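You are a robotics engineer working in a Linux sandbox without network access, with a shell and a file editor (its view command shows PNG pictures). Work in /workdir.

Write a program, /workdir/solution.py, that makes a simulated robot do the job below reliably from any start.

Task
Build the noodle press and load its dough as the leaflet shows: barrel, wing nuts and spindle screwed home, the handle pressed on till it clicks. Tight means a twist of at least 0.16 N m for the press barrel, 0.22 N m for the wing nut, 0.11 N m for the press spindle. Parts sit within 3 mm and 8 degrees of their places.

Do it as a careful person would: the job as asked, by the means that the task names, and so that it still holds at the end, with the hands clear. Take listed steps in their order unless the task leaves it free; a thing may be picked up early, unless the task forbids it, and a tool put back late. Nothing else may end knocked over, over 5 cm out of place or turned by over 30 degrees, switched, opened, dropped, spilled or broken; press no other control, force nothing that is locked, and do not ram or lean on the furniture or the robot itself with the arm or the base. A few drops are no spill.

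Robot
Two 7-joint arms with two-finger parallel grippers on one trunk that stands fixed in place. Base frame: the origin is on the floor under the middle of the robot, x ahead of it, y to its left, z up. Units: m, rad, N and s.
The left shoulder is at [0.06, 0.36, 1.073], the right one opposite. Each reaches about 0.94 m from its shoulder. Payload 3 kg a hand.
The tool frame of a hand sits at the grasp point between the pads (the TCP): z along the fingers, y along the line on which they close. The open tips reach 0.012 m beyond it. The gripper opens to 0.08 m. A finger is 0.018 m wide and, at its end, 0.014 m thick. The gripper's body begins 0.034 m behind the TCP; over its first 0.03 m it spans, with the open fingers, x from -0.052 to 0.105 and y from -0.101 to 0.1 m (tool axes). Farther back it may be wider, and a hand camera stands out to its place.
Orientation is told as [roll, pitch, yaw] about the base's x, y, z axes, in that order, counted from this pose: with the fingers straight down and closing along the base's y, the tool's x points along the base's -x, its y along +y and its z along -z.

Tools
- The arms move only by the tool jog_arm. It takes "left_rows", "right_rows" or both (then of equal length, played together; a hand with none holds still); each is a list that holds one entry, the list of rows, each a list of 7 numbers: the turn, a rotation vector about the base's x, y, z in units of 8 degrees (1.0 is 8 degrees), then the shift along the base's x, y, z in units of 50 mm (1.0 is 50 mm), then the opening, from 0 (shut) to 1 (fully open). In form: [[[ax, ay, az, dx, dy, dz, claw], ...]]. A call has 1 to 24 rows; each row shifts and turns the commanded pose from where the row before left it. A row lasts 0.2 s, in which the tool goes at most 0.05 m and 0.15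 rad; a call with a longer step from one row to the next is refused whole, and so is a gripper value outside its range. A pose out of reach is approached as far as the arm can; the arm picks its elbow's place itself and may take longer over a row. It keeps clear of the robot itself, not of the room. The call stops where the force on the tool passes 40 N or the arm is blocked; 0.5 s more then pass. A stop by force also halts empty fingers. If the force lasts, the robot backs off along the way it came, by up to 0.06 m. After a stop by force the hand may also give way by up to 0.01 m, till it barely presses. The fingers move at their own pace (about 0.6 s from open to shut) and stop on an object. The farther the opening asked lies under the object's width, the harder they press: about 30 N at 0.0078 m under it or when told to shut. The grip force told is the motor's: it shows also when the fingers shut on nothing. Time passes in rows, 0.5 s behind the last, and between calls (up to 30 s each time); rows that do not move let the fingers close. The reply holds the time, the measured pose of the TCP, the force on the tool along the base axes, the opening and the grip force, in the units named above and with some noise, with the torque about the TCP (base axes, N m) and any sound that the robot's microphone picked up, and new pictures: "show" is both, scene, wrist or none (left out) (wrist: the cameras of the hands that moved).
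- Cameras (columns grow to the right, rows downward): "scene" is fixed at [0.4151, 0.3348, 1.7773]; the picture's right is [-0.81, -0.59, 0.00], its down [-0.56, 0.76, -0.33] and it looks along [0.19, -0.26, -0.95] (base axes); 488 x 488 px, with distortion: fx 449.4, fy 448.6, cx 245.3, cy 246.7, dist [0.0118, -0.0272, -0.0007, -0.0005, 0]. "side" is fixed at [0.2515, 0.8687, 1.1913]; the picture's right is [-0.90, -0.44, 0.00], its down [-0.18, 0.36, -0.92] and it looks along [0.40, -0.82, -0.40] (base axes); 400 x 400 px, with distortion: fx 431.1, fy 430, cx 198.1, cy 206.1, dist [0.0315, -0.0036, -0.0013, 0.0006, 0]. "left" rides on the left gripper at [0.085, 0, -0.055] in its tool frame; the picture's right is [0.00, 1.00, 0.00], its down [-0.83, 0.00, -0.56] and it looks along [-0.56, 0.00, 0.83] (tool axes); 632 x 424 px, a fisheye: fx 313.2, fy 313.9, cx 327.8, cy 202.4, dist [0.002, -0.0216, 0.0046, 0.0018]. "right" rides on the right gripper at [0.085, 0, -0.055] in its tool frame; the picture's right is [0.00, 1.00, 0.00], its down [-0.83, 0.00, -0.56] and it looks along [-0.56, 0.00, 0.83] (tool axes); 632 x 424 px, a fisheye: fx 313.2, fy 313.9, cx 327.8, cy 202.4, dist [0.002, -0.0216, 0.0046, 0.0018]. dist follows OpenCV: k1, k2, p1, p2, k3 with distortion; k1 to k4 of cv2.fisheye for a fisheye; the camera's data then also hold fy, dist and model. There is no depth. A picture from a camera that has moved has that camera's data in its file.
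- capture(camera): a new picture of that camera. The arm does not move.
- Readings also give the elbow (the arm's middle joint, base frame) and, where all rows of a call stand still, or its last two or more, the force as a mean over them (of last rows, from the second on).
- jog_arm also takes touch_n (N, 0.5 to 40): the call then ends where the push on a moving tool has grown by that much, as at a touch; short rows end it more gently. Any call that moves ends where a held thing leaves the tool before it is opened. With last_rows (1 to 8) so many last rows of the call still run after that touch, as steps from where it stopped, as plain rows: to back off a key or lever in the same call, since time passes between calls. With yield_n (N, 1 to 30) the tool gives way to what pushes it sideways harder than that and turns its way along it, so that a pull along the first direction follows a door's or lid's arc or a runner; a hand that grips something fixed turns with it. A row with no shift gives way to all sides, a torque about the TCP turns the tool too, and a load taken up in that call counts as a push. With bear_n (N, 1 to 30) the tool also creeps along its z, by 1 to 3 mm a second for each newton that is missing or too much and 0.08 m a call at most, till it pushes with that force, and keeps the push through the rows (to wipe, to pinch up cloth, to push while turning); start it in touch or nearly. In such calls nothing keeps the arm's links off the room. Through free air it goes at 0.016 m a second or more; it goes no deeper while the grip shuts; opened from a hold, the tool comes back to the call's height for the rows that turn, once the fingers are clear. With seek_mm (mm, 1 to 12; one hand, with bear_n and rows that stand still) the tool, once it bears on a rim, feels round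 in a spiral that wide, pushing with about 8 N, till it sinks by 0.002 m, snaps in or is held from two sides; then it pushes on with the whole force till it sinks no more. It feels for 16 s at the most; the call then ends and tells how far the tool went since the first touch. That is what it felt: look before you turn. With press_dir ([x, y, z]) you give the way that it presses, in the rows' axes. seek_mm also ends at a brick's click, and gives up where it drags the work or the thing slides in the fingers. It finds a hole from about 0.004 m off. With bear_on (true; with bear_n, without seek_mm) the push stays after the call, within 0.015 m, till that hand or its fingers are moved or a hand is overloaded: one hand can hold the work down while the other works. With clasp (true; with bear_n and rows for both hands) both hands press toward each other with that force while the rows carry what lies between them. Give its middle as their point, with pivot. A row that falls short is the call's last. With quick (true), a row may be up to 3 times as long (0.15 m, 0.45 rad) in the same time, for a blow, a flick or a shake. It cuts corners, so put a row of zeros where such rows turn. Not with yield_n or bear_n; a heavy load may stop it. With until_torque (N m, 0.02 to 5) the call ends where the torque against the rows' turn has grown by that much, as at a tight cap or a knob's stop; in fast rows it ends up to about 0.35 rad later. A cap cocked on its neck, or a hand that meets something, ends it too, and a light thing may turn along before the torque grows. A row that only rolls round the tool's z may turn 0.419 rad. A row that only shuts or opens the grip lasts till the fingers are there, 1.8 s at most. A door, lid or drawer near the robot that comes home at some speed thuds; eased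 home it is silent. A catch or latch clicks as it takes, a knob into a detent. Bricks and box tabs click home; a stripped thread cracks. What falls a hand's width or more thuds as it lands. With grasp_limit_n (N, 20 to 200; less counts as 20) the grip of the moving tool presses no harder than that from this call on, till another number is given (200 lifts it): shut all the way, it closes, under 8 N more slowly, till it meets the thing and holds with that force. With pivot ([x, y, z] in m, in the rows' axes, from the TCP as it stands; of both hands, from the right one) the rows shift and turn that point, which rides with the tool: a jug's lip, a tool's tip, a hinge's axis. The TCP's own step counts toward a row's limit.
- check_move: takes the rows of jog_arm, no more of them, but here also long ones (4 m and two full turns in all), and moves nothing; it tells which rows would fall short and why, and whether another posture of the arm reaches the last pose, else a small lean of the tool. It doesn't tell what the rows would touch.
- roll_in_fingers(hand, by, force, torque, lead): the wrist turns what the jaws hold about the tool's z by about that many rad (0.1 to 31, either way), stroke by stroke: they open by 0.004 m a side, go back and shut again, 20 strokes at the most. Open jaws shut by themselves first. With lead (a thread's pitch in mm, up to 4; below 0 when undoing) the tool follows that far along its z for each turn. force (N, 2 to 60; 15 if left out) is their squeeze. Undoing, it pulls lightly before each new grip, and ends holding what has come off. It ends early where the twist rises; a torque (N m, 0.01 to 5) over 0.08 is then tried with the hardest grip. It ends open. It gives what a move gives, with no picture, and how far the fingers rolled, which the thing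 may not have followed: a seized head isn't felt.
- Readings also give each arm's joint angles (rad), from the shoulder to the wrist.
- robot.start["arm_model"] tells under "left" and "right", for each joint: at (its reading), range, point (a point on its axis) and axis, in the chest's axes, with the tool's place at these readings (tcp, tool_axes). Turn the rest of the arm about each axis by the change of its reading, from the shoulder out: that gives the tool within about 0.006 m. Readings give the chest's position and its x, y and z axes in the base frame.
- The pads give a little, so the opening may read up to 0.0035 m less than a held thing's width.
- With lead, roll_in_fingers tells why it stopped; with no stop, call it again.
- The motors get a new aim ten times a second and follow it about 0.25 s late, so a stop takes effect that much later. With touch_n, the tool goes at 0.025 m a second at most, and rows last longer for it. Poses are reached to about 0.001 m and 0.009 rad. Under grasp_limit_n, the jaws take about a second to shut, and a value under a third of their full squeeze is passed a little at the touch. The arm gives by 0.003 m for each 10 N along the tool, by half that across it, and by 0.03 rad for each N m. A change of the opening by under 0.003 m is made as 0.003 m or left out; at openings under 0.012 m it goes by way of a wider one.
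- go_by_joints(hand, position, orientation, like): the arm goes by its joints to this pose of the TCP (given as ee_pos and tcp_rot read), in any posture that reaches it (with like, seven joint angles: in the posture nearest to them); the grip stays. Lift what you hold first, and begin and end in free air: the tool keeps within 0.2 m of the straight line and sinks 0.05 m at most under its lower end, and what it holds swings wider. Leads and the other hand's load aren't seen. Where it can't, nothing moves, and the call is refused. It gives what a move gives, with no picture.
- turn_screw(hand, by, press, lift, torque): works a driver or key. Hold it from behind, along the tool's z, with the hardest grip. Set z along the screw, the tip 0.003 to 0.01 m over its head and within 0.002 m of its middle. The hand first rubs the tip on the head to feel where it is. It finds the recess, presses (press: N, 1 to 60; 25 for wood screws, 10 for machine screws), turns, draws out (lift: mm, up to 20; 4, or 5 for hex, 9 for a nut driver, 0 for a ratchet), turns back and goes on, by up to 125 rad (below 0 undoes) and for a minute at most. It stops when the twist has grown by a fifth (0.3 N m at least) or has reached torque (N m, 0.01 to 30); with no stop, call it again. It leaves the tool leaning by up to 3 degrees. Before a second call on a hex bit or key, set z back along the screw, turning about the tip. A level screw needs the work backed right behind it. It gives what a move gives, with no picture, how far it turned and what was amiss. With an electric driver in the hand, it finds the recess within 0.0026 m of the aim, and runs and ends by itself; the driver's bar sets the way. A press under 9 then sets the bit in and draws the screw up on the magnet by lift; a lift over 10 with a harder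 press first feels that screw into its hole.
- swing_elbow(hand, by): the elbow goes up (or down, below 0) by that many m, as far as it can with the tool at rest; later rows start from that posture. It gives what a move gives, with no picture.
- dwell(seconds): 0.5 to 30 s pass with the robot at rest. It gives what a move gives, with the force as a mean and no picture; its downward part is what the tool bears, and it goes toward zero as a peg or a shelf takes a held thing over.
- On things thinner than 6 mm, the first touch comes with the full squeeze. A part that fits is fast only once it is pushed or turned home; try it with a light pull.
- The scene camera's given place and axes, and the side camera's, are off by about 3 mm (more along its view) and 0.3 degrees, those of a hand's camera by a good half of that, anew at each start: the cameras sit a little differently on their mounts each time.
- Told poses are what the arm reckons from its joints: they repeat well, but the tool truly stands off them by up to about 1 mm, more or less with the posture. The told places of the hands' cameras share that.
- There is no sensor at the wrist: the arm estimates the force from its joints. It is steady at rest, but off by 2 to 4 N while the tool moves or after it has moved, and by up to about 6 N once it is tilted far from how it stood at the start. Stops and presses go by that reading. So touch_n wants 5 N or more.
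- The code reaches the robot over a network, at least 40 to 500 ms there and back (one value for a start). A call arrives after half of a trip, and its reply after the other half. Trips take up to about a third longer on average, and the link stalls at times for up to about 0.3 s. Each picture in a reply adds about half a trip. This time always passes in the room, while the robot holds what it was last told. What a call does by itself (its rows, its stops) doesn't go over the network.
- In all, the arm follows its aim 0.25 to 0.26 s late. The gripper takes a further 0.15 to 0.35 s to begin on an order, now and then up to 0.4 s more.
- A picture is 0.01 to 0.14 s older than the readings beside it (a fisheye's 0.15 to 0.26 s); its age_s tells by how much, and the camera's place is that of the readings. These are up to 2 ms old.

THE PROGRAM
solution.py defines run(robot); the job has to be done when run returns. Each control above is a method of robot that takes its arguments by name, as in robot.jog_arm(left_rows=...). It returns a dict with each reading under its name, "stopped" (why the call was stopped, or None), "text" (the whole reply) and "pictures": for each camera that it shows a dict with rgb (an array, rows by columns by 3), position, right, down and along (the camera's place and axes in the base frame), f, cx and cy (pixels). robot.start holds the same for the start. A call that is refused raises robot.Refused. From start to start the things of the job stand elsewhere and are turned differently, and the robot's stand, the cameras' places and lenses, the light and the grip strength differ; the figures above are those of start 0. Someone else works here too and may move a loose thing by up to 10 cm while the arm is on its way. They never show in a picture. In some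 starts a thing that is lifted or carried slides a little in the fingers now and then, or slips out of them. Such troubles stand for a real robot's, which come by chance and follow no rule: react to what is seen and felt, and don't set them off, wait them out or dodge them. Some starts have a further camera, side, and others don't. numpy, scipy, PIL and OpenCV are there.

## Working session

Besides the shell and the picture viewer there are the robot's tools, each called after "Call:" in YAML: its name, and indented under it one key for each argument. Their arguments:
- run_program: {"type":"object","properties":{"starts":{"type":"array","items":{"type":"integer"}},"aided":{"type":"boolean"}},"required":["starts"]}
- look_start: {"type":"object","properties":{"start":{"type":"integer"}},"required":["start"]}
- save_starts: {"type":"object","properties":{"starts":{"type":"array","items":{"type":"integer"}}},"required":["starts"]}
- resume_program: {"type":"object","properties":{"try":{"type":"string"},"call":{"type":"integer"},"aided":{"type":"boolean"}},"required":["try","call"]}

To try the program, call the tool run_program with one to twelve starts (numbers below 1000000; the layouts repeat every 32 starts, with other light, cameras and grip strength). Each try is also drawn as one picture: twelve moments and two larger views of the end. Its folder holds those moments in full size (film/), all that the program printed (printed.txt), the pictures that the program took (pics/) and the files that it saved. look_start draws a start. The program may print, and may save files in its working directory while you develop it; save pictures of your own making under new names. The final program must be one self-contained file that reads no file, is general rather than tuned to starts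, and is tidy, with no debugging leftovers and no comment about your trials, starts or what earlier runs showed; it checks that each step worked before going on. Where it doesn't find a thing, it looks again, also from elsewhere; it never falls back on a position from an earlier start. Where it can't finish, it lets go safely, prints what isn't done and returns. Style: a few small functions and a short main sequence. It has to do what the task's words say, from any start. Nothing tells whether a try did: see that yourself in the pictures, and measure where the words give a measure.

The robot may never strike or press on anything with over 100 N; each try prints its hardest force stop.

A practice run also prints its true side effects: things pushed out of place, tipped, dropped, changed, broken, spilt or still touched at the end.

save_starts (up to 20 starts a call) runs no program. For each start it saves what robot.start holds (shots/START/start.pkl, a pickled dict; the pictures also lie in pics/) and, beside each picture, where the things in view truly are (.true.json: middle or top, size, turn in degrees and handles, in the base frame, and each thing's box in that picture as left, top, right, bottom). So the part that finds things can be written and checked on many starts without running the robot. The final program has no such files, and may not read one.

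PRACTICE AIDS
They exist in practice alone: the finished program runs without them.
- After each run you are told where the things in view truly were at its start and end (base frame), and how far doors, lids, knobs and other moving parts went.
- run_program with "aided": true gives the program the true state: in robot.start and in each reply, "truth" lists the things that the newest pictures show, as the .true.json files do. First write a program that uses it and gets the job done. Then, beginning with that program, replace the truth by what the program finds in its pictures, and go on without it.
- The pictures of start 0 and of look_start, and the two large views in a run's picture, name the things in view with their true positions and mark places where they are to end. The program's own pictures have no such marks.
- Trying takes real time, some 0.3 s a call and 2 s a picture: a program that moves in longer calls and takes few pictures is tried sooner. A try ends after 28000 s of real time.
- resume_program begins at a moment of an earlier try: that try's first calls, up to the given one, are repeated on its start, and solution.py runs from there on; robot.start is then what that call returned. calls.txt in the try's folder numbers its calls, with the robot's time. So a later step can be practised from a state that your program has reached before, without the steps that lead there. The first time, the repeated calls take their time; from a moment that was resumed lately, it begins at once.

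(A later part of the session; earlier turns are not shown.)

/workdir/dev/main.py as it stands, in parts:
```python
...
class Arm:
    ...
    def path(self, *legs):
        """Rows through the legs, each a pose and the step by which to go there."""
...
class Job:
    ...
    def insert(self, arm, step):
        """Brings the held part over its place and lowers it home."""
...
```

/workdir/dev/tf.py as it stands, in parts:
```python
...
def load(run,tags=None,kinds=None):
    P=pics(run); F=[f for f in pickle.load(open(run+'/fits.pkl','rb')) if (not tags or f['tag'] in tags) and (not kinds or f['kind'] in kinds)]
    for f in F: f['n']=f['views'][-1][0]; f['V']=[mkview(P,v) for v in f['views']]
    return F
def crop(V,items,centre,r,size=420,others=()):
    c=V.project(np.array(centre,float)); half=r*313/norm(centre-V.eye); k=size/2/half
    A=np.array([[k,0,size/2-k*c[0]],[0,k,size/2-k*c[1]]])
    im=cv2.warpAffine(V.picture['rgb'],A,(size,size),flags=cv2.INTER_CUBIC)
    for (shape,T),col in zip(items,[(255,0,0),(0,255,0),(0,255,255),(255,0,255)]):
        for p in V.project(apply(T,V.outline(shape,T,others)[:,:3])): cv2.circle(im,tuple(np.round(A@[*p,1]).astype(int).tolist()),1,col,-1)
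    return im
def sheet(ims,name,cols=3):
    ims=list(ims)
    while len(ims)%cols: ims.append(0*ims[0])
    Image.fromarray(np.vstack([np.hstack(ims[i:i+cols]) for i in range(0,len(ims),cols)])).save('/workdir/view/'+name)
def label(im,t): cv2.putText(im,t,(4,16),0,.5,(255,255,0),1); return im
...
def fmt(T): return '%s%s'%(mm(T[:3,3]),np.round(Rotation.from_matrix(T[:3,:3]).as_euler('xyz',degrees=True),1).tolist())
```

```bash
cd /workdir; cat dev/spy.py; cat dev/brief.sh; echo ------; dev/brief.sh runs/034_start119 200 | tail -60
```

```text
"""Development logging around main.py: writes log.txt and fits.pkl in the run's folder."""
import sys,time,pickle,traceback
sys.path.insert(0,'/workdir/dev')
import main as M, numpy as np
from main import *
LOG=open('log.txt','w'); FITS=[]; CALLS=[]; N=[0,0.]; T0=time.time(); RETRIES=[0]; LIMIT=[3,1500]
class Abort(BaseException): pass
def log(*a): print('#%d %.0fs r%.0f'%(*N,time.time()-T0),*a,file=LOG,flush=True)
def mm(v): return np.round(np.asarray(v)*1000,1).tolist()
def fmt(T): return ('%s%s'%(mm(T[:3,3]),np.round(Rotation.from_matrix(T[:3,:3]).as_euler('xyz',degrees=True),1).tolist())).replace(', ',',')
def chain():
    f=sys._getframe(2); out=[]
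    while f: out.append(f.f_code.co_name); f=f.f_back
    return [o for o in out if o not in ('jog','move','feel','call','w','wait','<listcomp>')][:1]
class Spy:
    def __init__(s,robot): s.r=robot; s.start=robot.start; s.Refused=robot.Refused
    def __getattr__(s,f):
        def call(**k):
            if N[1]>LIMIT[1]: raise Abort('sim time')
            r=getattr(s.r,f)(**k); N[0]+=1; N[1]=r.get('time',N[1])
            if f=='capture': r['pictures'][k['camera']]['n']=N[0]
            CALLS.append((N[0],f,chain(),k,dict({a:b for a,b in r.items() if a not in('pictures','text')},real=time.time()-T0)))
            h='left' if 'left_rows' in k or k.get('hand')=='left' else 'right'
            if f!='capture' and (r['stopped'] or r.get('heard') or 'bear_n' in k):
                log('   ',chain()[0],h,mm(r[h+'_ee_pos']),'F',list(r[h+'_force']),'Tz',r[h+'_wrist_torque'][2],'w',r[h+'_gripper_width'],'g',r[h+'_grip_force'],str(r['stopped']).replace('the force on the tool changed by as much as was asked','TOUCH').split('; the commanded')[0][-70:],r.get('heard',''))
            return r
        return call
def stack():
    f=sys._getframe(2); names=[]
    while f: names.append(f.f_code.co_name); f=f.f_back
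    return names
SKIP=('refine','<genexpr>','<listcomp>','w','search','fit','best_of','refine_turned','refine_level')
def record(fn,name):
    def w(shape,T,views,slack,others=(),*a,**k):
        R,sc=fn(shape,T,views,slack,others,*a,**k); names=stack()
        if 'sightings' not in names and not (name=='fit' and 'search' in names):
            kind=[x for x in SHAPES if SHAPES[x]==shape]; tag=[n for n in names if n not in SKIP][0]; about=k.get('about')
            FITS.append(dict(tag=tag,kind=kind[0] if kind else None,shape=shape,T0=T,T=R,score=sc,slack=slack,others=list(others),about=about,views=[(v.picture.get('n'),{k:x for k,x in v.picture.items() if k!='rgb'},v.hand,v.pose) for v in views]))
            if tag in('measure_hold','follow_stand','measure','inspect','carry_stand'):
                F=T if about is None else about; log('   ',tag,kind[0],'%.2f'%sc,'d',fmt(inv(F)@R@inv(T)@F))
        return R,sc
    return w
M.fit=record(M.fit,'fit'); M.search=record(M.search,'search')
M.refine.__defaults__=((),M.fit)
def wrapm(name,before=None,after=None):
    f=getattr(M.Job,name)
    def w(self,*a,**k):
        if before: log(name,before(self,*a,**k))
        try: r=f(self,*a,**k)
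        except (M.Retry,M.Trouble) as e:
            if not hasattr(e,'told'):
                e.told=1; log('!!',name,e); RETRIES[0]+=1
                if RETRIES[0]>LIMIT[0]: raise Abort('retries')
            raise
        if after: log('   ',name,after(self,r,*a,**k))
        return r
    setattr(M.Job,name,w)
def rel(j,a): return fmt(inv(j.stand.pose)@a.now@a.hold)
wrapm('survey',after=lambda j,r,*a,**k:' '.join('%s%s'%(p.kind[:4],np.round(p.pose[:3,3]*1000).astype(int).tolist()) for p in j.parts if not p.mounted or p is j.stand).replace(', ',','))
wrapm('calibrate',after=lambda j,r,a:'%s mount %s stand %s'%(a.name,mm(a.mount),fmt(j.stand.pose)))
wrapm('carry_stand',before=lambda j,s:fmt(s))
wrapm('do',before=lambda j,s:s.name)
wrapm('locate',after=lambda j,r,p,v:'%s %s %.2f'%(p.kind,fmt(p.pose),max([f['score'] for f in FITS[-14:] if f['T'] is p.pose]+[0])))
wrapm('close',after=lambda j,r,a:'%s w %.4f g %.1f open %.3f z %.1f'%(r,a.width,a.read('grip_force'),a.opening,a.now[2,3]*1000))
wrapm('lower',after=lambda j,r,a,z:'%s %s F %s'%(r,rel(j,a),a.read('force').tolist()))
wrapm('put_down',before=lambda j,a,s:a.part.kind)
wrapm('screw',after=lambda j,r,a,s:'z %.1f Tz %.2f'%(a.now[2,3]*1000,a.read('wrist_torque')[2]))
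def go(robot,fn=None,retries=3,seconds=1500):
    LIMIT[:]=retries,seconds
    try: (fn or M.run)(Spy(robot))
    except (Exception,Abort): log(traceback.format_exc()); print(traceback.format_exc()[-300:])
    finally:
        log('END'); pickle.dump(FITS,open('fits.pkl','wb')); pickle.dump(CALLS,open('calls.pkl','wb'))
#!/bin/bash
# brief.sh RUN : the log without routine lines
grep -vE "(follow_stand stand|measure_hold [a-z]+|measure [a-z]+|inspect [a-z]+) 0\.[5-9]" $1/log.txt | grep -vE "locate .* 0\.[5-9][0-9]$|close True|screw z|  File|^    " | sed -E 's/stopped in row//; s/\((left|right) hand\)//; s/the torque grew by the amount asked/TQ/; s/ r[0-9]+ +/ /; s/, /,/g' | cut -c1-${2:-150}
------
#134 294s screw left [579.4,80.8,869.1] F [1.1,-1.1,0.1] Tz 0.07 w 0.0565 g 29.7  3 : TQ 
#136 296s do first lump of dough
#143 310s grip right [401.4,-116.0,765.4] F [1.5,-1.1,2.1] Tz 0.23 w 0.0328 g 10.2  6 : the held thing left the tool 
#152 325s lower True [-0.4,-0.5,123.9][0.2,0.1,-80.3] F [2.6,1.4,-0.1]
#154 328s do second lump of dough
#160 339s grip right [401.3,-191.6,765.0] F [-0.2,0.6,1.1] Tz 0.11 w 0.0355 g 17.1  6 : the held thing left the tool 
#169 354s lower True [-1.5,-0.5,123.4][-0.0,0.0,-75.2] F [0.7,1.3,-0.8]
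#171 357s do piston on the dough
#184 382s lower True [-0.2,-0.8,119.5][0.1,0.1,-59.9] F [1.4,1.7,-0.3]
#186 384s do first spacer
#200 413s lower True [-60.1,-0.5,67.7][-0.2,0.3,-60.1] F [0.5,0.3,2.4]
#202 416s do second spacer
#216 444s lower True [60.1,0.1,67.7][0.0,0.2,-50.2] F [-1.5,0.2,2.9]
#218 446s do bridge over the posts
#232 477s lower True [-0.5,-0.5,158.1][-0.1,-0.4,0.3] F [1.7,-0.9,4.2]
#234 480s do first wing nut screwed on
#252 511s lower right [561.3,23.3,932.8] F [2.1,0.3,1.6] Tz 0.26 w 0.0152 g 30.2  8 : TOUCH 
#252 511s lower True [-60.5,0.4,175.8][0.1,-0.0,95.6] F [2.1,0.3,1.6]
#279 622s screw right [561.2,23.1,925.5] F [1.4,0.2,0.7] Tz -0.05 w 0.015 g 29.0  9 : TQ 
#280 623s screw right [561.2,23.1,925.5] F [-1.6,0.9,1.3] Tz 0.03 w 0.015 g 29.5  3 : TQ 
#282 625s do second wing nut screwed on
#296 654s lower right [594.5,138.5,932.1] F [0.5,-0.4,0.7] Tz 0.06 w 0.0152 g 30.0  8 : TOUCH 
#296 654s lower True [59.4,-0.7,176.7][0.2,-0.2,68.7] F [0.5,-0.4,0.7]
#328 771s screw right [595.0,138.4,925.3] F [0.8,0.9,1.1] Tz 0.07 w 0.015 g 30.3  4 : TQ 
#329 772s screw right [594.7,138.6,925.3] F [2.0,0.1,0.6] Tz 0.08 w 0.015 g 29.8  4 : TQ 
#331 775s do spindle screwed in
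#335 781s locate spindle [516.0,-204.5,744.0][0.0,0.0,0.0] 0.49
#344 799s lower right [577.3,81.2,974.4] F [1.5,1.3,0.1] Tz 0.05 w 0.0267 g 29.5  8 : TOUCH 
#345 801s lower right [576.8,80.4,962.0] F [0.8,1.7,0.5] Tz 0.0 w 0.0267 g 29.5  7 : TOUCH 
#345 801s lower True [-2.2,0.9,159.5][-0.1,0.4,95.6] F [0.8,1.7,0.5]
#361 871s screw right [576.3,82.1,952.4] F [0.7,-1.1,0.9] Tz 0.14 w 0.0267 g 30.1  4 : TQ 
#364 885s screw right [576.9,81.5,952.1] F [-0.2,-0.1,0.8] Tz -0.09 w 0.0267 g 30.4  21 : TQ 
#365 887s screw right [576.8,81.8,952.1] F [0.3,1.0,0.2] Tz 0.04 w 0.0267 g 30.4  4 : TQ 
#367 889s do handle pressed on
#372 897s !! locate the handle is not where it was seen
#392 926s survey stan[578,82,740] hand[551,-212,744]
#392 926s do handle pressed on
#398 938s pick right [552.4,-210.9,782.6] F [1.1,0.8,2.8] Tz -0.02 w 0.038 g 0.0  6 : TOUCH 
#399 942s !! do the handle was missed
#417 964s survey stan[578,82,740] hand[551,-211,744]
#417 964s do handle pressed on
#423 977s pick right [552.8,-211.7,782.2] F [0.0,0.6,1.8] Tz 0.13 w 0.0377 g 0.4  6 : TOUCH 
#424 981s !! do the handle was missed
#442 1003s survey stan[578,82,740] hand[551,-211,744]
#442 1003s do handle pressed on
#448 1014s pick right [552.0,-211.7,784.7] F [0.6,1.0,0.6] Tz 0.14 w 0.0375 g 0.1  6 : TOUCH 
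#449 1018s !! do the handle was missed
#467 1040s survey stan[578,82,740] hand[551,-211,744]
#467 1040s do handle pressed on
#473 1052s pick right [550.7,-212.2,784.7] F [0.4,1.2,2.3] Tz -0.07 w 0.0377 g 0.2  7 : TOUCH 
#474 1055s !! do the handle was missed
#474 1055s Traceback (most recent call last):
main.Retry: the handle was missed

During handling of the above exception,another exception occurred:

Traceback (most recent call last):
spy.Abort: retries

#474 1055s END
```

```bash
cd /workdir; cat dev/tf.py dev/tl.py; ls runs/034_start119 runs/034_start119/pics | tail -40
```

```text
"""Reloads the fits of a run: load(run) -> list of dicts with View objects."""
import sys,pickle,glob,json
sys.path.insert(0,'/workdir/dev')
from main import *
import main as M
from PIL import Image
def pics(run):
    out={}
    for f in glob.glob(run+'/pics/*.json'):
        if 'true' in f: continue
        d=json.load(open(f)); out[tuple(np.round(d['position'],4))+tuple(np.round(d['along'],4))]=f[:-5]+'.png'
    return out
def mkview(P,v):
    n,pic,hand,T=v; pic=dict(pic)
    f=P[tuple(np.round(pic['position'],4))+tuple(np.round(pic['along'],4))]
    pic['rgb']=np.array(Image.open(f).convert('RGB')); V=View(pic,hand,np.zeros(6)); V.pose=T; V.eye=T[:3,3]; V.file=f
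    return V
def load(run,tags=None,kinds=None):
    P=pics(run); F=[f for f in pickle.load(open(run+'/fits.pkl','rb')) if (not tags or f['tag'] in tags) and (not kinds or f['kind'] in kinds)]
    for f in F: f['n']=f['views'][-1][0]; f['V']=[mkview(P,v) for v in f['views']]
    return F
def crop(V,items,centre,r,size=420,others=()):
    c=V.project(np.array(centre,float)); half=r*313/norm(centre-V.eye); k=size/2/half
    A=np.array([[k,0,size/2-k*c[0]],[0,k,size/2-k*c[1]]])
    im=cv2.warpAffine(V.picture['rgb'],A,(size,size),flags=cv2.INTER_CUBIC)
    for (shape,T),col in zip(items,[(255,0,0),(0,255,0),(0,255,255),(255,0,255)]):
        for p in V.project(apply(T,V.outline(shape,T,others)[:,:3])): cv2.circle(im,tuple(np.round(A@[*p,1]).astype(int).tolist()),1,col,-1)
    return im
def sheet(ims,name,cols=3):
    ims=list(ims)
    while len(ims)%cols: ims.append(0*ims[0])
    Image.fromarray(np.vstack([np.hstack(ims[i:i+cols]) for i in range(0,len(ims),cols)])).save('/workdir/view/'+name)
def label(im,t): cv2.putText(im,t,(4,16),0,.5,(255,255,0),1); return im
def mm(v): return np.round(np.asarray(v)*1000,1).tolist()
def fmt(T): return '%s%s'%(mm(T[:3,3]),np.round(Rotation.from_matrix(T[:3,:3]).as_euler('xyz',degrees=True),1).tolist())
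import pickle,sys,numpy as np
C=pickle.load(open(sys.argv[1]+'/calls.pkl','rb')); a,b=int(sys.argv[2]),int(sys.argv[3])
t=0
for n,f,ch,k,r in C:
    dt=r.get('time',t)-t; t=r.get('time',t)
    if a<=n<=b and f=='capture': print(n,'%.1f'%dt,'capture')
    elif a<=n<=b:
        h='left' if 'left_rows' in k or k.get('hand')=='left' or k.get('camera')=='left' else 'right'
        rows=k.get(h+'_rows',[[]])[0]
        print(n,'%.1f'%dt,f[:4],ch[0],h[0],len(rows),{x:y for x,y in k.items() if x not in('left_rows','right_rows','hand','position','orientation','like','camera')} or '',np.round(np.array(r[h+'_ee_pos'])*1000,1).tolist(),np.round(np.degrees(r[h+'_tcp_rot']),1).tolist(),'w%.4f g%.1f'%(r[h+'_gripper_width'],r[h+'_grip_force']),'Fz',r[h+'_force'][2],'Tz',r[h+'_wrist_torque'][2],'STOP' if r['stopped'] else '')
477_left.json
477_left.png
479_left.json
479_left.png
482_left.json
482_left.png
484_left.json
484_left.png
486_right.json
486_right.png
488_right.json
488_right.png
490_right.json
490_right.png
492_right.json
492_right.png
494_right.json
494_right.png
497_right.json
497_right.png
503_left.json
503_left.png
505_left.json
505_left.png
507_left.json
507_left.png
509_left.json
509_left.png
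511_right.json
511_right.png
513_right.json
513_right.png
515_right.json
515_right.png
517_right.json
517_right.png
519_right.json
519_right.png
523_right.json
523_right.png
```

```bash
cd /workdir; cat > /tmp/v1.py <<'E'
import sys; sys.path.insert(0,'/workdir/dev')
from tf import *
F=load('runs/034_start119',['locate'],['handle'])
seen={}
for f in F:
    seen[f['n']]=f
ims=[]
for n,f in seen.items():
    print(n,fmt(f['T']),'%.2f'%f['score'])
    ims.append(label(crop(f['V'][-1],[(f['shape'],f['T'])],f['T'][:3,3],.09,420),str(n)))
sheet(ims[:6],'h119.png',3)
E
python3 /tmp/v1.py; python3 dev/tl.py runs/034_start119 392 400;  python3 dev/tl.py runs/034_start119 445 449
```

```text
369 [596.4, -256.2, 744.0][0.0, 0.0, 90.0] 0.84
372 [594.3, -256.9, 753.0][0.0, 0.0, 89.9] 0.27
394 [551.8, -211.1, 744.0][0.0, 0.0, 89.8] 0.82
397 [551.0, -212.0, 753.0][0.0, 0.0, 89.9] 0.36
419 [552.5, -211.4, 744.0][0.0, 0.0, 89.7] 0.86
422 [551.1, -212.4, 753.0][0.0, 0.0, 90.3] 0.39
444 [552.2, -211.2, 744.0][0.0, 0.0, 89.8] 0.86
447 [550.2, -212.5, 753.0][0.0, 0.0, 89.7] 0.50
469 [551.9, -211.0, 744.0][0.0, 0.0, 89.8] 0.84
472 [550.0, -212.0, 753.0][0.0, 0.0, 89.8] 0.34
392 0.0 capture
393 3.4 go_b travel r 0  [551.1, -211.9, 1041.0] [0.0, 0.0, 28.3] w0.0800 g0.1 Fz 1.6 Tz 0.16 
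394 0.0 capture
395 2.6 go_b travel r 0  [551.8, -211.0, 1040.8] [0.0, 0.0, 89.9] w0.0800 g0.0 Fz 0.5 Tz 0.0 
396 3.0 jog_ descend r 12  [551.5, -211.4, 798.9] [0.0, 0.1, 89.9] w0.0377 g0.1 Fz 0.2 Tz 0.2 
397 0.0 capture
398 2.6 jog_ pick r 11 {'touch_n': 6} [552.4, -210.9, 782.6] [0.1, 0.1, 89.9] w0.0380 g0.0 Fz 2.8 Tz -0.02 STOP
399 3.6 jog_ rise r 15  [551.6, -211.0, 1040.9] [0.0, 0.1, 89.9] w0.0377 g0.0 Fz 0.0 Tz 0.05 
400 1.7 jog_ grip r 1  [551.8, -210.9, 1040.8] [0.0, 0.1, 89.9] w0.0798 g0.0 Fz 0.0 Tz 0.05 
445 2.0 go_b travel r 0  [551.9, -210.8, 1040.8] [0.0, 20.0, 74.9] w0.0800 g0.1 Fz -0.1 Tz -0.04 
446 3.0 jog_ descend r 12  [552.1, -211.9, 801.9] [0.0, 20.1, 74.8] w0.0375 g0.1 Fz 0.3 Tz -0.04 
447 0.0 capture
448 2.8 jog_ pick r 11 {'touch_n': 6} [552.0, -211.7, 784.7] [0.0, 20.1, 74.8] w0.0375 g0.1 Fz 0.6 Tz 0.14 STOP
449 3.6 jog_ rise r 15  [551.6, -211.1, 1041.2] [-0.1, 19.9, 74.9] w0.0375 g0.1 Fz -0.9 Tz -0.07 
```

View /workdir/view/h119.png

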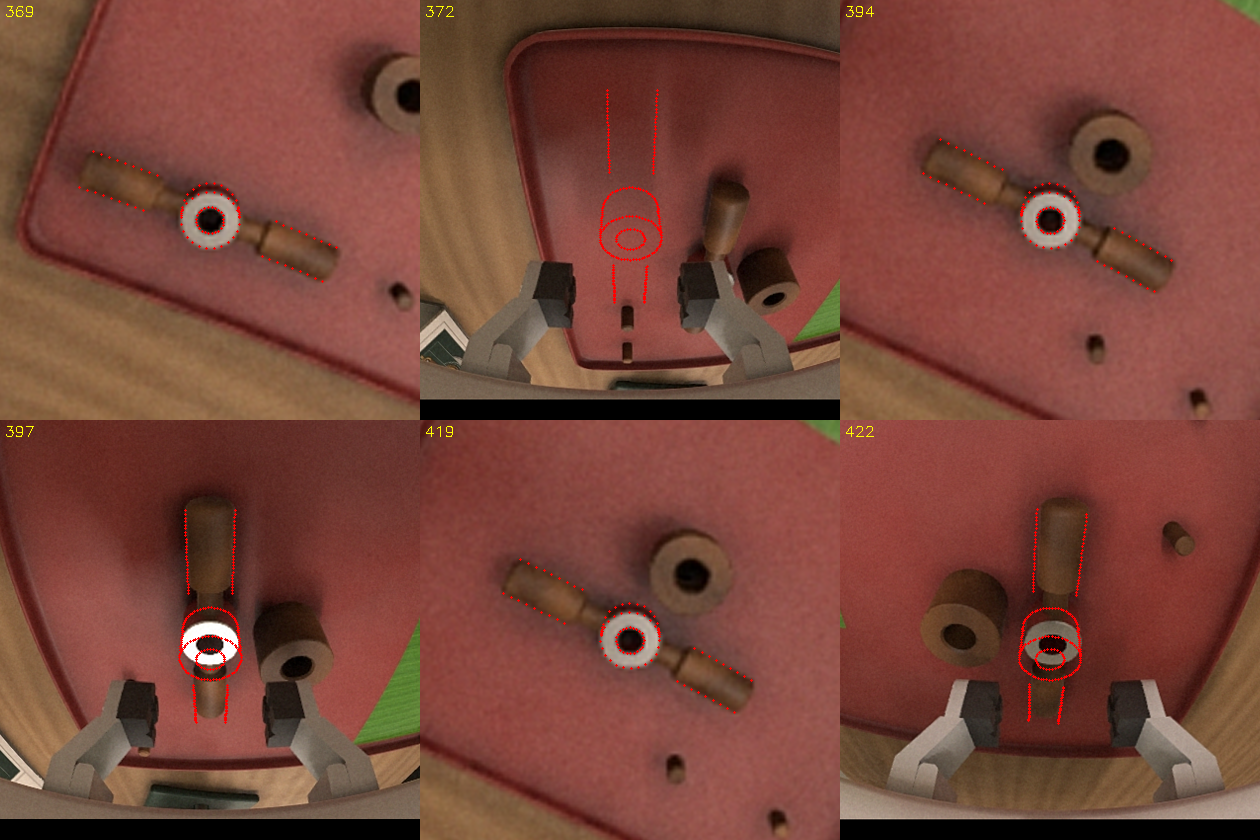

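```bash
cd /workdir; dev/brief.sh runs/034_start157 170 | grep -vE "screw (left|right)|lower True|^#[0-9]+ [0-9]+s do " ; echo; dev/brief.sh runs/034_start147 170 | grep -vE "screw (left|right)|lower True|^#[0-9]+ [0-9]+s do "; echo;  dev/brief.sh runs/034_start120 170 | grep -vE "screw (left|right)|lower True|^#[0-9]+ [0-9]+s do "
```

```text
#17 19s survey doug[496,-194,744] spac[691,-111,744] doug[496,-119,744] pist[496,-287,744] spac[690,-167,744] disc[517,243,753] stan[629,68,740] nut[586,-282,744] hand[69
#25 59s calibrate right mount [2.1,2.5,0.2,1.0,2.7,0.5] stand [631.4,70.1,740.0][0.0,0.0,110.0]
#34 73s calibrate left mount [-0.8,2.1,3.9,4.4,1.1,1.3] stand [632.3,69.2,740.0][0.0,0.0,109.8]
#46 95s measure_hold bowl 0.49 d [-0.6,0.2,1.1][0.0,0.0,-0.0]
#46 95s follow_stand stand 0.38 d [-0.7,-0.8,0.0][0.0,0.0,0.0]
#56 118s locate cradle [500.3,368.3,753.7][-0.2,0.1,98.2] 0.47
#61 140s measure_hold cradle 0.43 d [0.2,-0.7,-0.7][0.0,0.0,-0.1]
#61 140s measure_hold cradle 0.48 d [-0.2,-0.2,-0.2][-0.0,0.5,-0.2]
#63 145s measure_hold cradle 0.49 d [0.1,0.2,0.4][-0.0,0.0,-0.0]
#63 145s measure_hold cradle 0.49 d [0.0,0.0,0.0][-0.0,-0.0,0.0]
#65 150s lower left [632.0,69.2,946.7] F [0.6,-3.8,-0.8] Tz -0.16 w 0.0656 g 31.5  4 : TOUCH 
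#66 151s lower left [632.5,69.0,944.4] F [2.7,-2.0,-1.4] Tz 0.07 w 0.0656 g 31.6  5 : TOUCH 
#67 153s lower left [632.7,68.7,943.9] F [1.7,-3.6,-2.0] Tz 0.04 w 0.0656 g 31.9  4 : TOUCH 
#68 156s lower left [634.7,66.2,935.5] F [-0.6,-2.3,-0.6] Tz -0.24 w 0.0656 g 31.9  row 4 : it sank and bears again,or is held from two sides 
#69 157s lower left [634.7,66.2,935.5] F [0.4,-1.3,-1.1] Tz -0.28 w 0.0656 g 31.5  3 : TOUCH 
#70 166s lower left [635.1,66.5,934.1] F [4.1,-3.2,-2.2] Tz 0.03 w 0.0656 g 31.3  row 4 : it sank and bears again,or is held from two sides 
#71 167s lower left [635.4,66.6,934.1] F [1.1,-1.8,-1.4] Tz -0.07 w 0.0656 g 31.6  4 : TOUCH 
#71 167s lower False [-4.0,-2.4,174.1][-1.3,-0.4,-1.0] F [1.1,-1.8,-1.4]
#74 169s measure_hold cradle 0.20 d [1.9,0.2,-2.5][-0.0,0.0,1.2]
#74 169s measure_hold cradle 0.41 d [-2.8,-0.0,4.9][-0.4,12.9,-4.0]
#77 181s lower left [631.1,70.8,845.9] F [-0.4,0.4,-0.5] Tz -0.11 w 0.0656 g 31.8 e tool passed its limit at 40 N (the readings are from after the stop) 
#78 182s lower left [631.2,70.8,845.8] F [-1.1,-1.2,-0.2] Tz -0.19 w 0.0656 g 31.1  3 : TOUCH 
#79 196s lower left [632.4,71.6,823.7] F [0.4,-0.7,0.3] Tz 0.0 w 0.065 g 29.5  row 4 : it sank and bears again,or is held from two sides 
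#80 197s lower left [632.5,71.4,823.9] F [0.4,-0.6,-0.6] Tz -0.09 w 0.065 g 29.3  2 : TOUCH 
#82 200s inspect cradle 0.43 d [-1.0,-0.9,-0.5][0.0,0.0,-0.0]
#91 219s measure cradle 0.46 d [-0.9,-0.7,0.0][0.0,0.0,-0.0]
#93 223s measure cradle 0.34 d [0.2,0.0,0.0][0.0,0.0,-0.0]
#101 236s locate barrel [611.5,284.0,744.0][0.0,0.0,0.0] 0.43
#106 247s measure cradle 0.44 d [-0.8,-0.1,0.0][0.0,0.0,0.0]
#108 250s measure cradle 0.33 d [0.8,0.0,0.0][0.0,0.0,0.0]
#113 257s lower left [634.0,70.5,874.6] F [-0.2,0.4,-1.2] Tz -0.13 w 0.0566 g 32.0  5 : TOUCH 
#158 357s grip right [498.8,-115.3,764.9] F [0.7,-0.4,1.6] Tz 0.05 w 0.0326 g 10.7  4 : the held thing left the tool 
#169 375s inspect dough 0.47 d [2.2,-2.0,-4.7][0.0,0.0,0.0]
#182 400s lower right [632.9,73.1,886.8] F [0.0,-0.2,-0.6] Tz 0.05 w 0.0174 g 32.0  9 : TOUCH 
#186 405s locate spacer [694.1,-108.6,744.0][0.0,0.0,0.0] 0.44
#222 478s locate bridge [732.1,434.0,749.0][24.9,2.0,94.2] 0.48
#233 506s lower left [632.2,71.6,921.2] F [0.9,-1.0,-0.6] Tz -0.17 w 0.0253 g 32.4  17 : TOUCH 
#250 539s lower right [654.7,15.7,932.4] F [-0.3,0.1,0.8] Tz 0.0 w 0.015 g 31.9  8 : TOUCH 
#296 676s lower right [610.0,127.5,932.3] F [0.5,-0.3,2.1] Tz 0.1 w 0.015 g 32.3  8 : TOUCH 
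#330 793s locate spindle [614.9,-203.0,744.0][0.0,0.0,0.0] 0.45
#333 800s rise right [614.6,-202.5,871.0] F [-1.0,-1.3,0.8] Tz -0.03 w 0.0 g 24.8  6 : the held thing left the tool 
#334 803s !! do the spindle slipped
#353 825s survey stan[632,71,740] hand[693,-253,744] spin[614,-203,744]
#357 834s locate spindle [614.9,-202.8,744.0][0.0,0.0,0.0] 0.46
#397 957s measure spindle 0.00 d [-0.0,-0.0,0.0][0.0,0.0,-0.0]
#405 970s press_on right [631.8,74.3,967.5] F [-1.5,-1.0,15.8] Tz 0.18 w 0.0234 g 32.2 None 
#406 973s press_on right [631.4,74.4,964.3] F [-7.0,-7.3,24.9] Tz 0.13 w 0.0234 g 31.6 None snap
#410 980s END

#16 18s survey nut[587,-114,744] spac[692,-109,744] nut[587,-280,744] crad[528,79,743] doug[497,-191,744] stan[681,63,740] doug[497,-115,744] hand[692,-255,744] spac[692,
#16 18s carry_stand [661.1,52.8,740.0][0.0,0.0,83.1]
#22 58s carry_stand stand 0.58 d [-2.9,-2.9,0.0][0.0,0.0,-0.1]
#45 102s calibrate right mount [-0.0,0.4,3.3,-2.1,-0.6,0.1] stand [661.2,54.9,740.0][0.0,0.0,82.7]
#54 117s calibrate left mount [0.3,3.2,0.1,4.4,0.6,-0.1] stand [660.7,54.3,740.0][0.0,0.0,83.0]
#66 139s follow_stand stand 0.45 d [0.9,-0.6,0.0][0.0,0.0,0.2]
#83 179s lower left [660.1,56.1,931.9] F [0.3,-1.8,-1.6] Tz 0.06 w 0.0652 g 35.4  11 : TOUCH 
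#84 184s lower left [660.2,56.7,871.4] F [-1.3,0.3,-3.4] Tz 0.06 w 0.0652 g 35.3  23 : TOUCH 
#85 186s lower left [660.3,56.3,862.9] F [-1.2,0.3,-2.0] Tz 0.0 w 0.0652 g 35.2  7 : TOUCH 
#86 189s lower left [660.3,56.7,841.0] F [0.8,-1.1,-1.4] Tz -0.1 w 0.0652 g 35.2  13 : TOUCH 
#87 192s lower left [660.3,56.6,821.7] F [-2.6,0.9,-1.2] Tz 0.01 w 0.0652 g 35.3  12 : TOUCH 
#100 216s measure cradle 0.34 d [0.2,0.3,0.0][0.0,0.0,-0.0]
#115 243s measure_hold barrel 0.47 d [0.2,0.2,-0.1][-0.0,0.0,-0.0]
#115 243s measure_hold barrel 0.48 d [0.3,0.1,-0.1][-0.0,-0.1,-0.0]
#115 243s measure cradle 0.44 d [0.3,0.1,0.0][0.0,0.0,0.0]
#118 248s lower left [661.7,55.3,874.1] F [-0.7,0.7,-3.2] Tz 0.05 w 0.0562 g 35.3  6 : TOUCH 
#149 326s grip right [500.5,-191.8,765.1] F [0.4,0.3,-1.0] Tz 0.0 w 0.0324 g 10.2  6 : the held thing left the tool 
#193 405s locate spacer [694.6,-109.6,744.0][0.0,0.0,0.0] 0.48
#259 536s lower right [653.9,-4.7,932.7] F [1.0,-0.9,-0.8] Tz -0.1 w 0.0148 g 34.7  9 : TOUCH 
#306 680s lower right [669.7,113.6,932.5] F [0.5,-1.5,-0.2] Tz -0.07 w 0.0151 g 35.0  8 : TOUCH 
#353 832s lower right [661.3,55.1,962.0] F [-1.6,0.3,-1.5] Tz -0.09 w 0.0266 g 35.0  12 : TOUCH 
#385 938s measure spindle 0.00 d [0.0,0.0,0.0][0.0,0.0,-0.0]
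#392 947s lower right [661.2,56.0,968.0] F [2.2,-2.0,-0.6] Tz -0.01 w 0.0234 g 34.8  10 : TOUCH 
#393 950s press_on right [661.7,56.5,966.0] F [-0.5,-4.2,15.5] Tz 0.0 w 0.0234 g 35.3 None 
#394 953s press_on right [661.7,56.2,964.7] F [-5.6,-9.8,24.5] Tz 0.11 w 0.0234 g 35.2 None snap
#398 961s END

#18 21s survey doug[600,-193,744] brid[864,443,747] nut[690,-116,744] hand[795,-256,744] spac[796,-110,744] pist[599,-286,744] barr[710,280,744] nut[690,-281,744] spin[71
#18 21s carry_stand [649.5,65.0,740.0][0.0,0.0,81.0]
#24 63s carry_stand stand 0.51 d [-0.2,-0.2,0.0][0.0,0.0,0.2]
#47 110s calibrate right mount [1.3,0.5,1.3,1.9,0.0,-0.8] stand [649.0,61.7,740.0][0.0,0.0,81.3]
#56 124s calibrate left mount [0.9,1.1,-3.0,3.3,-1.3,-1.1] stand [649.9,61.0,740.0][0.0,0.0,81.6]
#68 146s follow_stand stand 0.46 d [-0.3,-0.3,0.0][0.0,0.0,0.2]
#90 196s lower left [649.8,60.5,821.6] F [1.0,-0.1,0.8] Tz 0.02 w 0.0657 g 28.8  14 : TOUCH 
#97 210s pick left [612.0,253.2,765.8] F [-0.4,-0.3,2.6] Tz -0.13 w 0.0657 g 0.1  9 : TOUCH 
#124 255s lower left [650.0,61.3,874.4] F [1.1,0.9,-1.2] Tz -0.17 w 0.0557 g 29.2  6 : TOUCH 
#169 356s grip right [600.7,-116.0,765.0] F [-0.7,0.1,2.5] Tz 0.16 w 0.0386 g 0.0  4 : the held thing left the tool 
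#196 406s locate spacer [796.0,-110.7,744.0][0.0,0.0,0.0] 0.49
#198 409s locate spacer [795.3,-109.7,744.0][0.0,0.0,0.0] 0.46
#241 498s lower left [649.0,61.6,947.6] F [2.2,-1.9,-1.3] Tz -0.18 w 0.0248 g 29.1  5 : TOUCH 
#242 501s lower left [648.9,61.1,931.9] F [4.6,0.2,-1.8] Tz -0.23 w 0.0248 g 29.3  10 : TOUCH 
#243 502s lower left [649.5,60.7,929.6] F [2.4,-0.9,0.5] Tz -0.48 w 0.0248 g 28.9  5 : TOUCH 
#244 504s lower left [649.5,60.7,929.6] F [3.4,-0.1,0.9] Tz -0.46 w 0.0248 g 28.8  4 : TOUCH 
#245 509s lower left [649.7,61.6,923.8] F [0.2,-1.6,1.1] Tz -0.27 w 0.0248 g 28.6  row 4 : it sank and bears again,or is held from two sides 
#265 544s lower right [639.4,2.2,933.0] F [1.0,0.5,1.5] Tz 0.05 w 0.015 g 29.2  8 : TOUCH 
#309 685s lower right [660.2,119.6,939.1] F [0.0,-0.3,0.6] Tz 0.07 w 0.0152 g 29.0  6 : TOUCH 
#310 687s lower right [659.9,119.5,932.8] F [0.0,0.7,2.1] Tz 0.18 w 0.015 g 29.2  5 : TOUCH 
#344 804s locate spindle [716.0,-204.3,744.0][0.0,0.0,0.0] 0.45
#349 816s measure_hold spindle 0.46 d [-0.2,0.5,-0.8][-0.0,0.0,-0.0]
#349 816s measure_hold spindle 0.47 d [-0.1,0.0,0.0][-0.0,-0.5,-0.0]
#351 819s measure_hold spindle 0.48 d [-0.3,-0.4,0.2][-0.0,0.0,-0.0]
#351 819s measure_hold spindle 0.49 d [0.0,0.0,-0.0][-0.0,-1.3,-0.0]
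#384 931s measure spindle 0.00 d [0.0,-0.0,0.0][0.0,0.0,0.0]
#391 940s lower right [650.4,63.0,977.9] F [0.0,0.1,-0.2] Tz 0.24 w 0.0234 g 29.1  7 : TOUCH 
#392 942s lower right [650.2,63.1,970.8] F [-1.9,-2.3,1.2] Tz -0.1 w 0.0234 g 28.9  6 : TOUCH 
#393 943s lower right [650.7,62.8,968.7] F [-1.5,-2.0,1.5] Tz 0.1 w 0.0234 g 29.5  3 : TOUCH 
#394 946s press_on right [650.7,63.1,967.9] F [-4.0,-5.7,15.1] Tz 0.18 w 0.0234 g 29.2 None 
#395 949s press_on right [650.2,63.8,964.9] F [-7.5,-6.9,24.0] Tz 0.2 w 0.0235 g 28.7 None snap
#399 956s END
```

```bash
cd /workdir; python3 - <<'E'
import json,glob
d=json.load(open(glob.glob('shots/119/pics/*scene.true.json')[0]))
for t in (d if isinstance(d,list) else d['things']): print({k:v for k,v in t.items() if k!='box'})
E
cat dev/slides.py
```

```text
{'name': 'press stand', 'centre': [0.58, 0.08, 0.832], 'size': [0.17, 0.11, 0.184], 'yaw': -106.0, 'tilt': 0, 'foot_top_z': [0.74, 0.924]}
{'name': 'noodle bowl', 'centre': [0.535, 0.432, 0.762], 'size': [0.09, 0.09, 0.036], 'yaw': -85.0, 'tilt': 0, 'foot_top_z': [0.744, 0.78]}
{'name': 'barrel cradle', 'centre': [0.393, 0.054, 0.749], 'size': [0.15, 0.068, 0.019], 'yaw': 50.0, 'tilt': 0, 'foot_top_z': [0.74, 0.759]}
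{'name': 'noodle disc', 'centre': [0.447, 0.261, 0.755], 'size': [0.053, 0.053, 0.004], 'yaw': -85.0, 'tilt': 0, 'foot_top_z': [0.753, 0.757]}
{'name': 'press piston', 'centre': [0.4, -0.285, 0.758], 'size': [0.046, 0.046, 0.029], 'yaw': -90.0, 'tilt': 0, 'foot_top_z': [0.744, 0.773]}
{'name': 'press bridge', 'centre': [0.626, 0.375, 0.762], 'size': [0.15, 0.03, 0.018], 'yaw': 96.0, 'tilt': 0, 'foot_top_z': [0.753, 0.771]}
{'name': 'dough lump', 'centre': [0.4, -0.117, 0.756], 'size': [0.043, 0.043, 0.024], 'yaw': -90.0, 'tilt': 0, 'foot_top_z': [0.744, 0.768]}
{'name': 'spacer tube', 'centre': [0.595, -0.11, 0.789], 'size': [0.018, 0.018, 0.09], 'yaw': -90.0, 'tilt': 0, 'foot_top_z': [0.744, 0.834]}
{'name': 'dough lump', 'centre': [0.4, -0.192, 0.756], 'size': [0.043, 0.043, 0.024], 'yaw': -90.0, 'tilt': 0, 'foot_top_z': [0.744, 0.768]}
{'name': 'spacer tube', 'centre': [0.595, -0.165, 0.789], 'size': [0.018, 0.018, 0.09], 'yaw': -90.0, 'tilt': 0, 'foot_top_z': [0.744, 0.834]}
{'name': 'press barrel', 'centre': [0.541, 0.297, 0.774], 'size': [0.057, 0.057, 0.06], 'yaw': -85.0, 'tilt': 0, 'foot_top_z': [0.744, 0.804]}
{'name': 'wing nut', 'centre': [0.49, -0.115, 0.754], 'size': [0.036, 0.017, 0.021], 'yaw': -90.0, 'tilt': 0, 'foot_top_z': [0.744, 0.765]}
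{'name': 'wing nut', 'centre': [0.49, -0.28, 0.754], 'size': [0.036, 0.017, 0.021], 'yaw': -90.0, 'tilt': 0, 'foot_top_z': [0.744, 0.765]}
{'name': 'press spindle', 'centre': [0.515, -0.205, 0.782], 'size': [0.028, 0.028, 0.076], 'yaw': -90.0, 'tilt': 0, 'foot_top_z': [0.744, 0.82]}
{'name': 'press handle', 'centre': [0.595, -0.255, 0.753], 'size': [0.112, 0.024, 0.018], 'yaw': -90.0, 'tilt': 0, 'foot_top_z': [0.744, 0.762]}
{'name': 'blue tray', 'centre': [0.524, 0.356, 0.746], 'size': [0.27, 0.29, 0.013], 'yaw': -85.0, 'tilt': 0, 'foot_top_z': [0.74, 0.753]}
import sys,pickle; sys.path.insert(0,'/workdir/dev')
from tf import *
for run in sys.argv[1:]:
    F=[f for f in pickle.load(open(run+'/fits.pkl','rb')) if f['tag']=='measure_hold']; seen=set(); out=[]
    for f in F:
        n=f['views'][0][0]
        if n in seen: continue
        seen.add(n); A=f['about']; d=(inv(A)@f['T']@inv(f['T0'])@A)[:3,3]; p=apply(inv(A),f['T'][:3,3])-apply(inv(A),f['T0'][:3,3])
        if norm(p)>.002 or f['score']<.35: out.append('%s#%d%s%.2f'%(f['kind'][:4],n,mm(p),f['score']))
    print(run[5:],' '.join(out).replace(', ',','))
```

```bash
cd /workdir; sed -n '/do cradle/,/do disc/p' runs/034_start157/log.txt | cut -c1-190; python3 dev/tl.py runs/034_start157 60 82; cat > /tmp/v2.py <<'E'
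import sys; sys.path.insert(0,'/workdir/dev')
from tf import *
F=load('runs/034_start157',['measure_hold','follow_stand'])
ims=[]
for n in (63,74,76):
    h=[f for f in F if f['n']==n and f['tag']=='measure_hold']; s=[f for f in F if f['n']==n and f['tag']=='follow_stand']
    if not h: continue
    h=h[-1]; s=s[-1]
    ims.append(label(crop(h['V'][-1],[(h['shape'],h['T']),(s['shape'],s['T'])],h['T'][:3,3],.1,700),str(n)))
sheet(ims[:2],'c157.png',2)
E
python3 /tmp/v2.py
```

```text
#51 105s r406 do cradle over the posts
#53 108s r418     locate cradle [501.0,368.4,751.6][-0.5,0.1,98.4] 0.51
#56 118s r455     locate cradle [500.3,368.3,753.7][-0.2,0.1,98.2] 0.47
#58 135s r499     close True w 0.0658 g 32.1 open 0.000 z 774.2
#61 140s r525     measure_hold cradle 0.43 d [0.2,-0.7,-0.7][0.0,0.0,-0.1]
#61 140s r526     measure_hold cradle 0.48 d [-0.2,-0.2,-0.2][-0.0,0.5,-0.2]
#61 140s r527     follow_stand stand 0.53 d [-0.4,-0.4,0.0][0.0,0.0,0.1]
#63 145s r546     measure_hold cradle 0.49 d [0.1,0.2,0.4][-0.0,0.0,-0.0]
#63 145s r547     measure_hold cradle 0.49 d [0.0,0.0,0.0][-0.0,-0.0,0.0]
#63 145s r547     follow_stand stand 0.56 d [-0.0,0.0,0.0][0.0,0.0,-0.1]
#65 150s r566     lower left [632.0, 69.2, 946.7] F [0.6, -3.8, -0.8] Tz -0.16 w 0.0656 g 31.5 stopped in row 4 (left hand): TOUCH 
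#66 151s r573     lower left [632.5, 69.0, 944.4] F [2.7, -2.0, -1.4] Tz 0.07 w 0.0656 g 31.6 stopped in row 5 (left hand): TOUCH 
#67 153s r580     lower left [632.7, 68.7, 943.9] F [1.7, -3.6, -2.0] Tz 0.04 w 0.0656 g 31.9 stopped in row 4 (left hand): TOUCH 
#68 156s r596     lower left [634.7, 66.2, 935.5] F [-0.6, -2.3, -0.6] Tz -0.24 w 0.0656 g 31.9  row 4 (left hand): it sank and bears again, or is held from two sides 
#69 157s r603     lower left [634.7, 66.2, 935.5] F [0.4, -1.3, -1.1] Tz -0.28 w 0.0656 g 31.5 stopped in row 3 (left hand): TOUCH 
#70 166s r645     lower left [635.1, 66.5, 934.1] F [4.1, -3.2, -2.2] Tz 0.03 w 0.0656 g 31.3  row 4 (left hand): it sank and bears again, or is held from two sides 
#71 167s r651     lower left [635.4, 66.6, 934.1] F [1.1, -1.8, -1.4] Tz -0.07 w 0.0656 g 31.6 stopped in row 4 (left hand): TOUCH 
#71 167s r651     lower False [-4.0,-2.4,174.1][-1.3,-0.4,-1.0] F [1.1, -1.8, -1.4]
#74 169s r666     measure_hold cradle 0.20 d [1.9,0.2,-2.5][-0.0,0.0,1.2]
#74 169s r668     measure_hold cradle 0.41 d [-2.8,-0.0,4.9][-0.4,12.9,-4.0]
#74 169s r668     follow_stand stand 0.55 d [-0.1,0.4,0.0][0.0,0.0,0.3]
#77 181s r710     lower left [631.1, 70.8, 845.9] F [-0.4, 0.4, -0.5] Tz -0.11 w 0.0656 g 31.8 e tool passed its limit at 40 N (the readings are from after the stop) 
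#78 182s r716     lower left [631.2, 70.8, 845.8] F [-1.1, -1.2, -0.2] Tz -0.19 w 0.0656 g 31.1 stopped in row 3 (left hand): TOUCH 
#79 196s r802     lower left [632.4, 71.6, 823.7] F [0.4, -0.7, 0.3] Tz 0.0 w 0.065 g 29.5  row 4 (left hand): it sank and bears again, or is held from two sides 
#80 197s r809     lower left [632.5, 71.4, 823.9] F [0.4, -0.6, -0.6] Tz -0.09 w 0.065 g 29.3 stopped in row 2 (left hand): TOUCH 
#80 197s r809     lower True [1.8,-1.3,62.1][3.5,-4.5,-4.3] F [0.4, -0.6, -0.6]
#82 200s r820     follow_stand stand 0.56 d [1.3,-1.4,0.0][0.0,0.0,1.1]
#82 200s r821     inspect cradle 0.43 d [-1.0,-0.9,-0.5][0.0,0.0,-0.0]
#82 200s r821 do disc in the cradle
60 2.0 go_b travel l 0  [631.2, 69.2, 998.5] [0.0, -0.2, -25.6] w0.0658 g32.2 Fz -1.1 Tz -0.02 
61 0.0 capture
62 4.8 jog_ descend l 5  [632.4, 70.2, 959.0] [0.5, -0.6, -25.1] w0.0658 g32.0 Fz 0.7 Tz 0.03 
63 0.0 capture
64 3.4 jog_ settle l 3  [632.1, 70.1, 949.5] [0.0, -0.7, -25.6] w0.0656 g31.7 Fz -0.5 Tz -0.1 
65 1.4 jog_ lower l 24 {'touch_n': 6} [632.0, 69.2, 946.7] [0.0, -0.7, -25.6] w0.0656 g31.5 Fz -0.8 Tz -0.16 STOP
66 1.5 jog_ lower l 24 {'touch_n': 6} [632.5, 69.0, 944.4] [-0.1, -0.8, -25.5] w0.0656 g31.6 Fz -1.4 Tz 0.07 STOP
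67 1.5 jog_ lower l 24 {'touch_n': 6} [632.7, 68.7, 943.9] [-0.1, -0.8, -25.5] w0.0656 g31.9 Fz -2.0 Tz 0.04 STOP
68 3.2 jog_ lower l 4 {'bear_n': 8, 'seek_mm': 3, 'press_dir': [0, 0, -1]} [634.7, 66.2, 935.5] [1.0, -0.3, -26.1] w0.0656 g31.9 Fz -0.6 Tz -0.24 STOP
69 1.3 jog_ lower l 24 {'touch_n': 6} [634.7, 66.2, 935.5] [0.9, -0.3, -26.1] w0.0656 g31.5 Fz -1.1 Tz -0.28 STOP
70 8.2 jog_ lower l 4 {'bear_n': 8, 'seek_mm': 3, 'press_dir': [0, 0, -1]} [635.1, 66.5, 934.1] [1.6, -1.4, -26.6] w0.0656 g31.3 Fz -2.2 Tz 0.03 STOP
71 1.3 jog_ lower l 24 {'touch_n': 6} [635.4, 66.6, 934.1] [1.4, -1.3, -26.6] w0.0656 g31.6 Fz -1.4 Tz -0.07 STOP
72 1.4 jog_ insert l 4  [634.6, 66.6, 954.2] [1.4, -1.4, -26.6] w0.0656 g32.2 Fz 0.3 Tz -0.09 
73 1.2 jog_ descend l 3  [631.2, 69.4, 958.9] [0.1, -0.7, -26.0] w0.0656 g31.5 Fz -2.0 Tz -0.1 
74 0.0 capture
75 3.9 jog_ settle l 3  [630.4, 70.6, 951.2] [0.7, -13.4, -27.9] w0.0656 g31.6 Fz 0.5 Tz -0.1 
76 5.4 jog_ lower l 24 {'touch_n': 6} [630.5, 70.3, 872.4] [0.7, -13.4, -28.0] w0.0656 g32.1 Fz 0.4 Tz -0.03 
77 1.9 jog_ lower l 14 {'touch_n': 6} [631.1, 70.8, 845.9] [0.7, -13.4, -27.9] w0.0656 g31.8 Fz -0.5 Tz -0.11 STOP
78 1.2 jog_ lower l 14 {'touch_n': 6} [631.2, 70.8, 845.8] [0.8, -13.4, -28.0] w0.0656 g31.1 Fz -0.2 Tz -0.19 STOP
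79 14.3 jog_ lower l 4 {'bear_n': 8, 'seek_mm': 3, 'press_dir': [0, 0, -1]} [632.4, 71.6, 823.7] [1.0, -7.8, -32.3] w0.0650 g29.5 Fz 0.3 Tz 0.0 STOP
80 1.3 jog_ lower l 2 {'touch_n': 6} [632.5, 71.4, 823.9] [1.1, -7.9, -32.3] w0.0650 g29.3 Fz -0.6 Tz -0.09 STOP
81 3.0 jog_ rise l 10  [632.4, 71.6, 999.1] [1.1, -7.9, -32.3] w0.0798 g0.1 Fz 1.1 Tz -0.13 
82 0.0 capture
```

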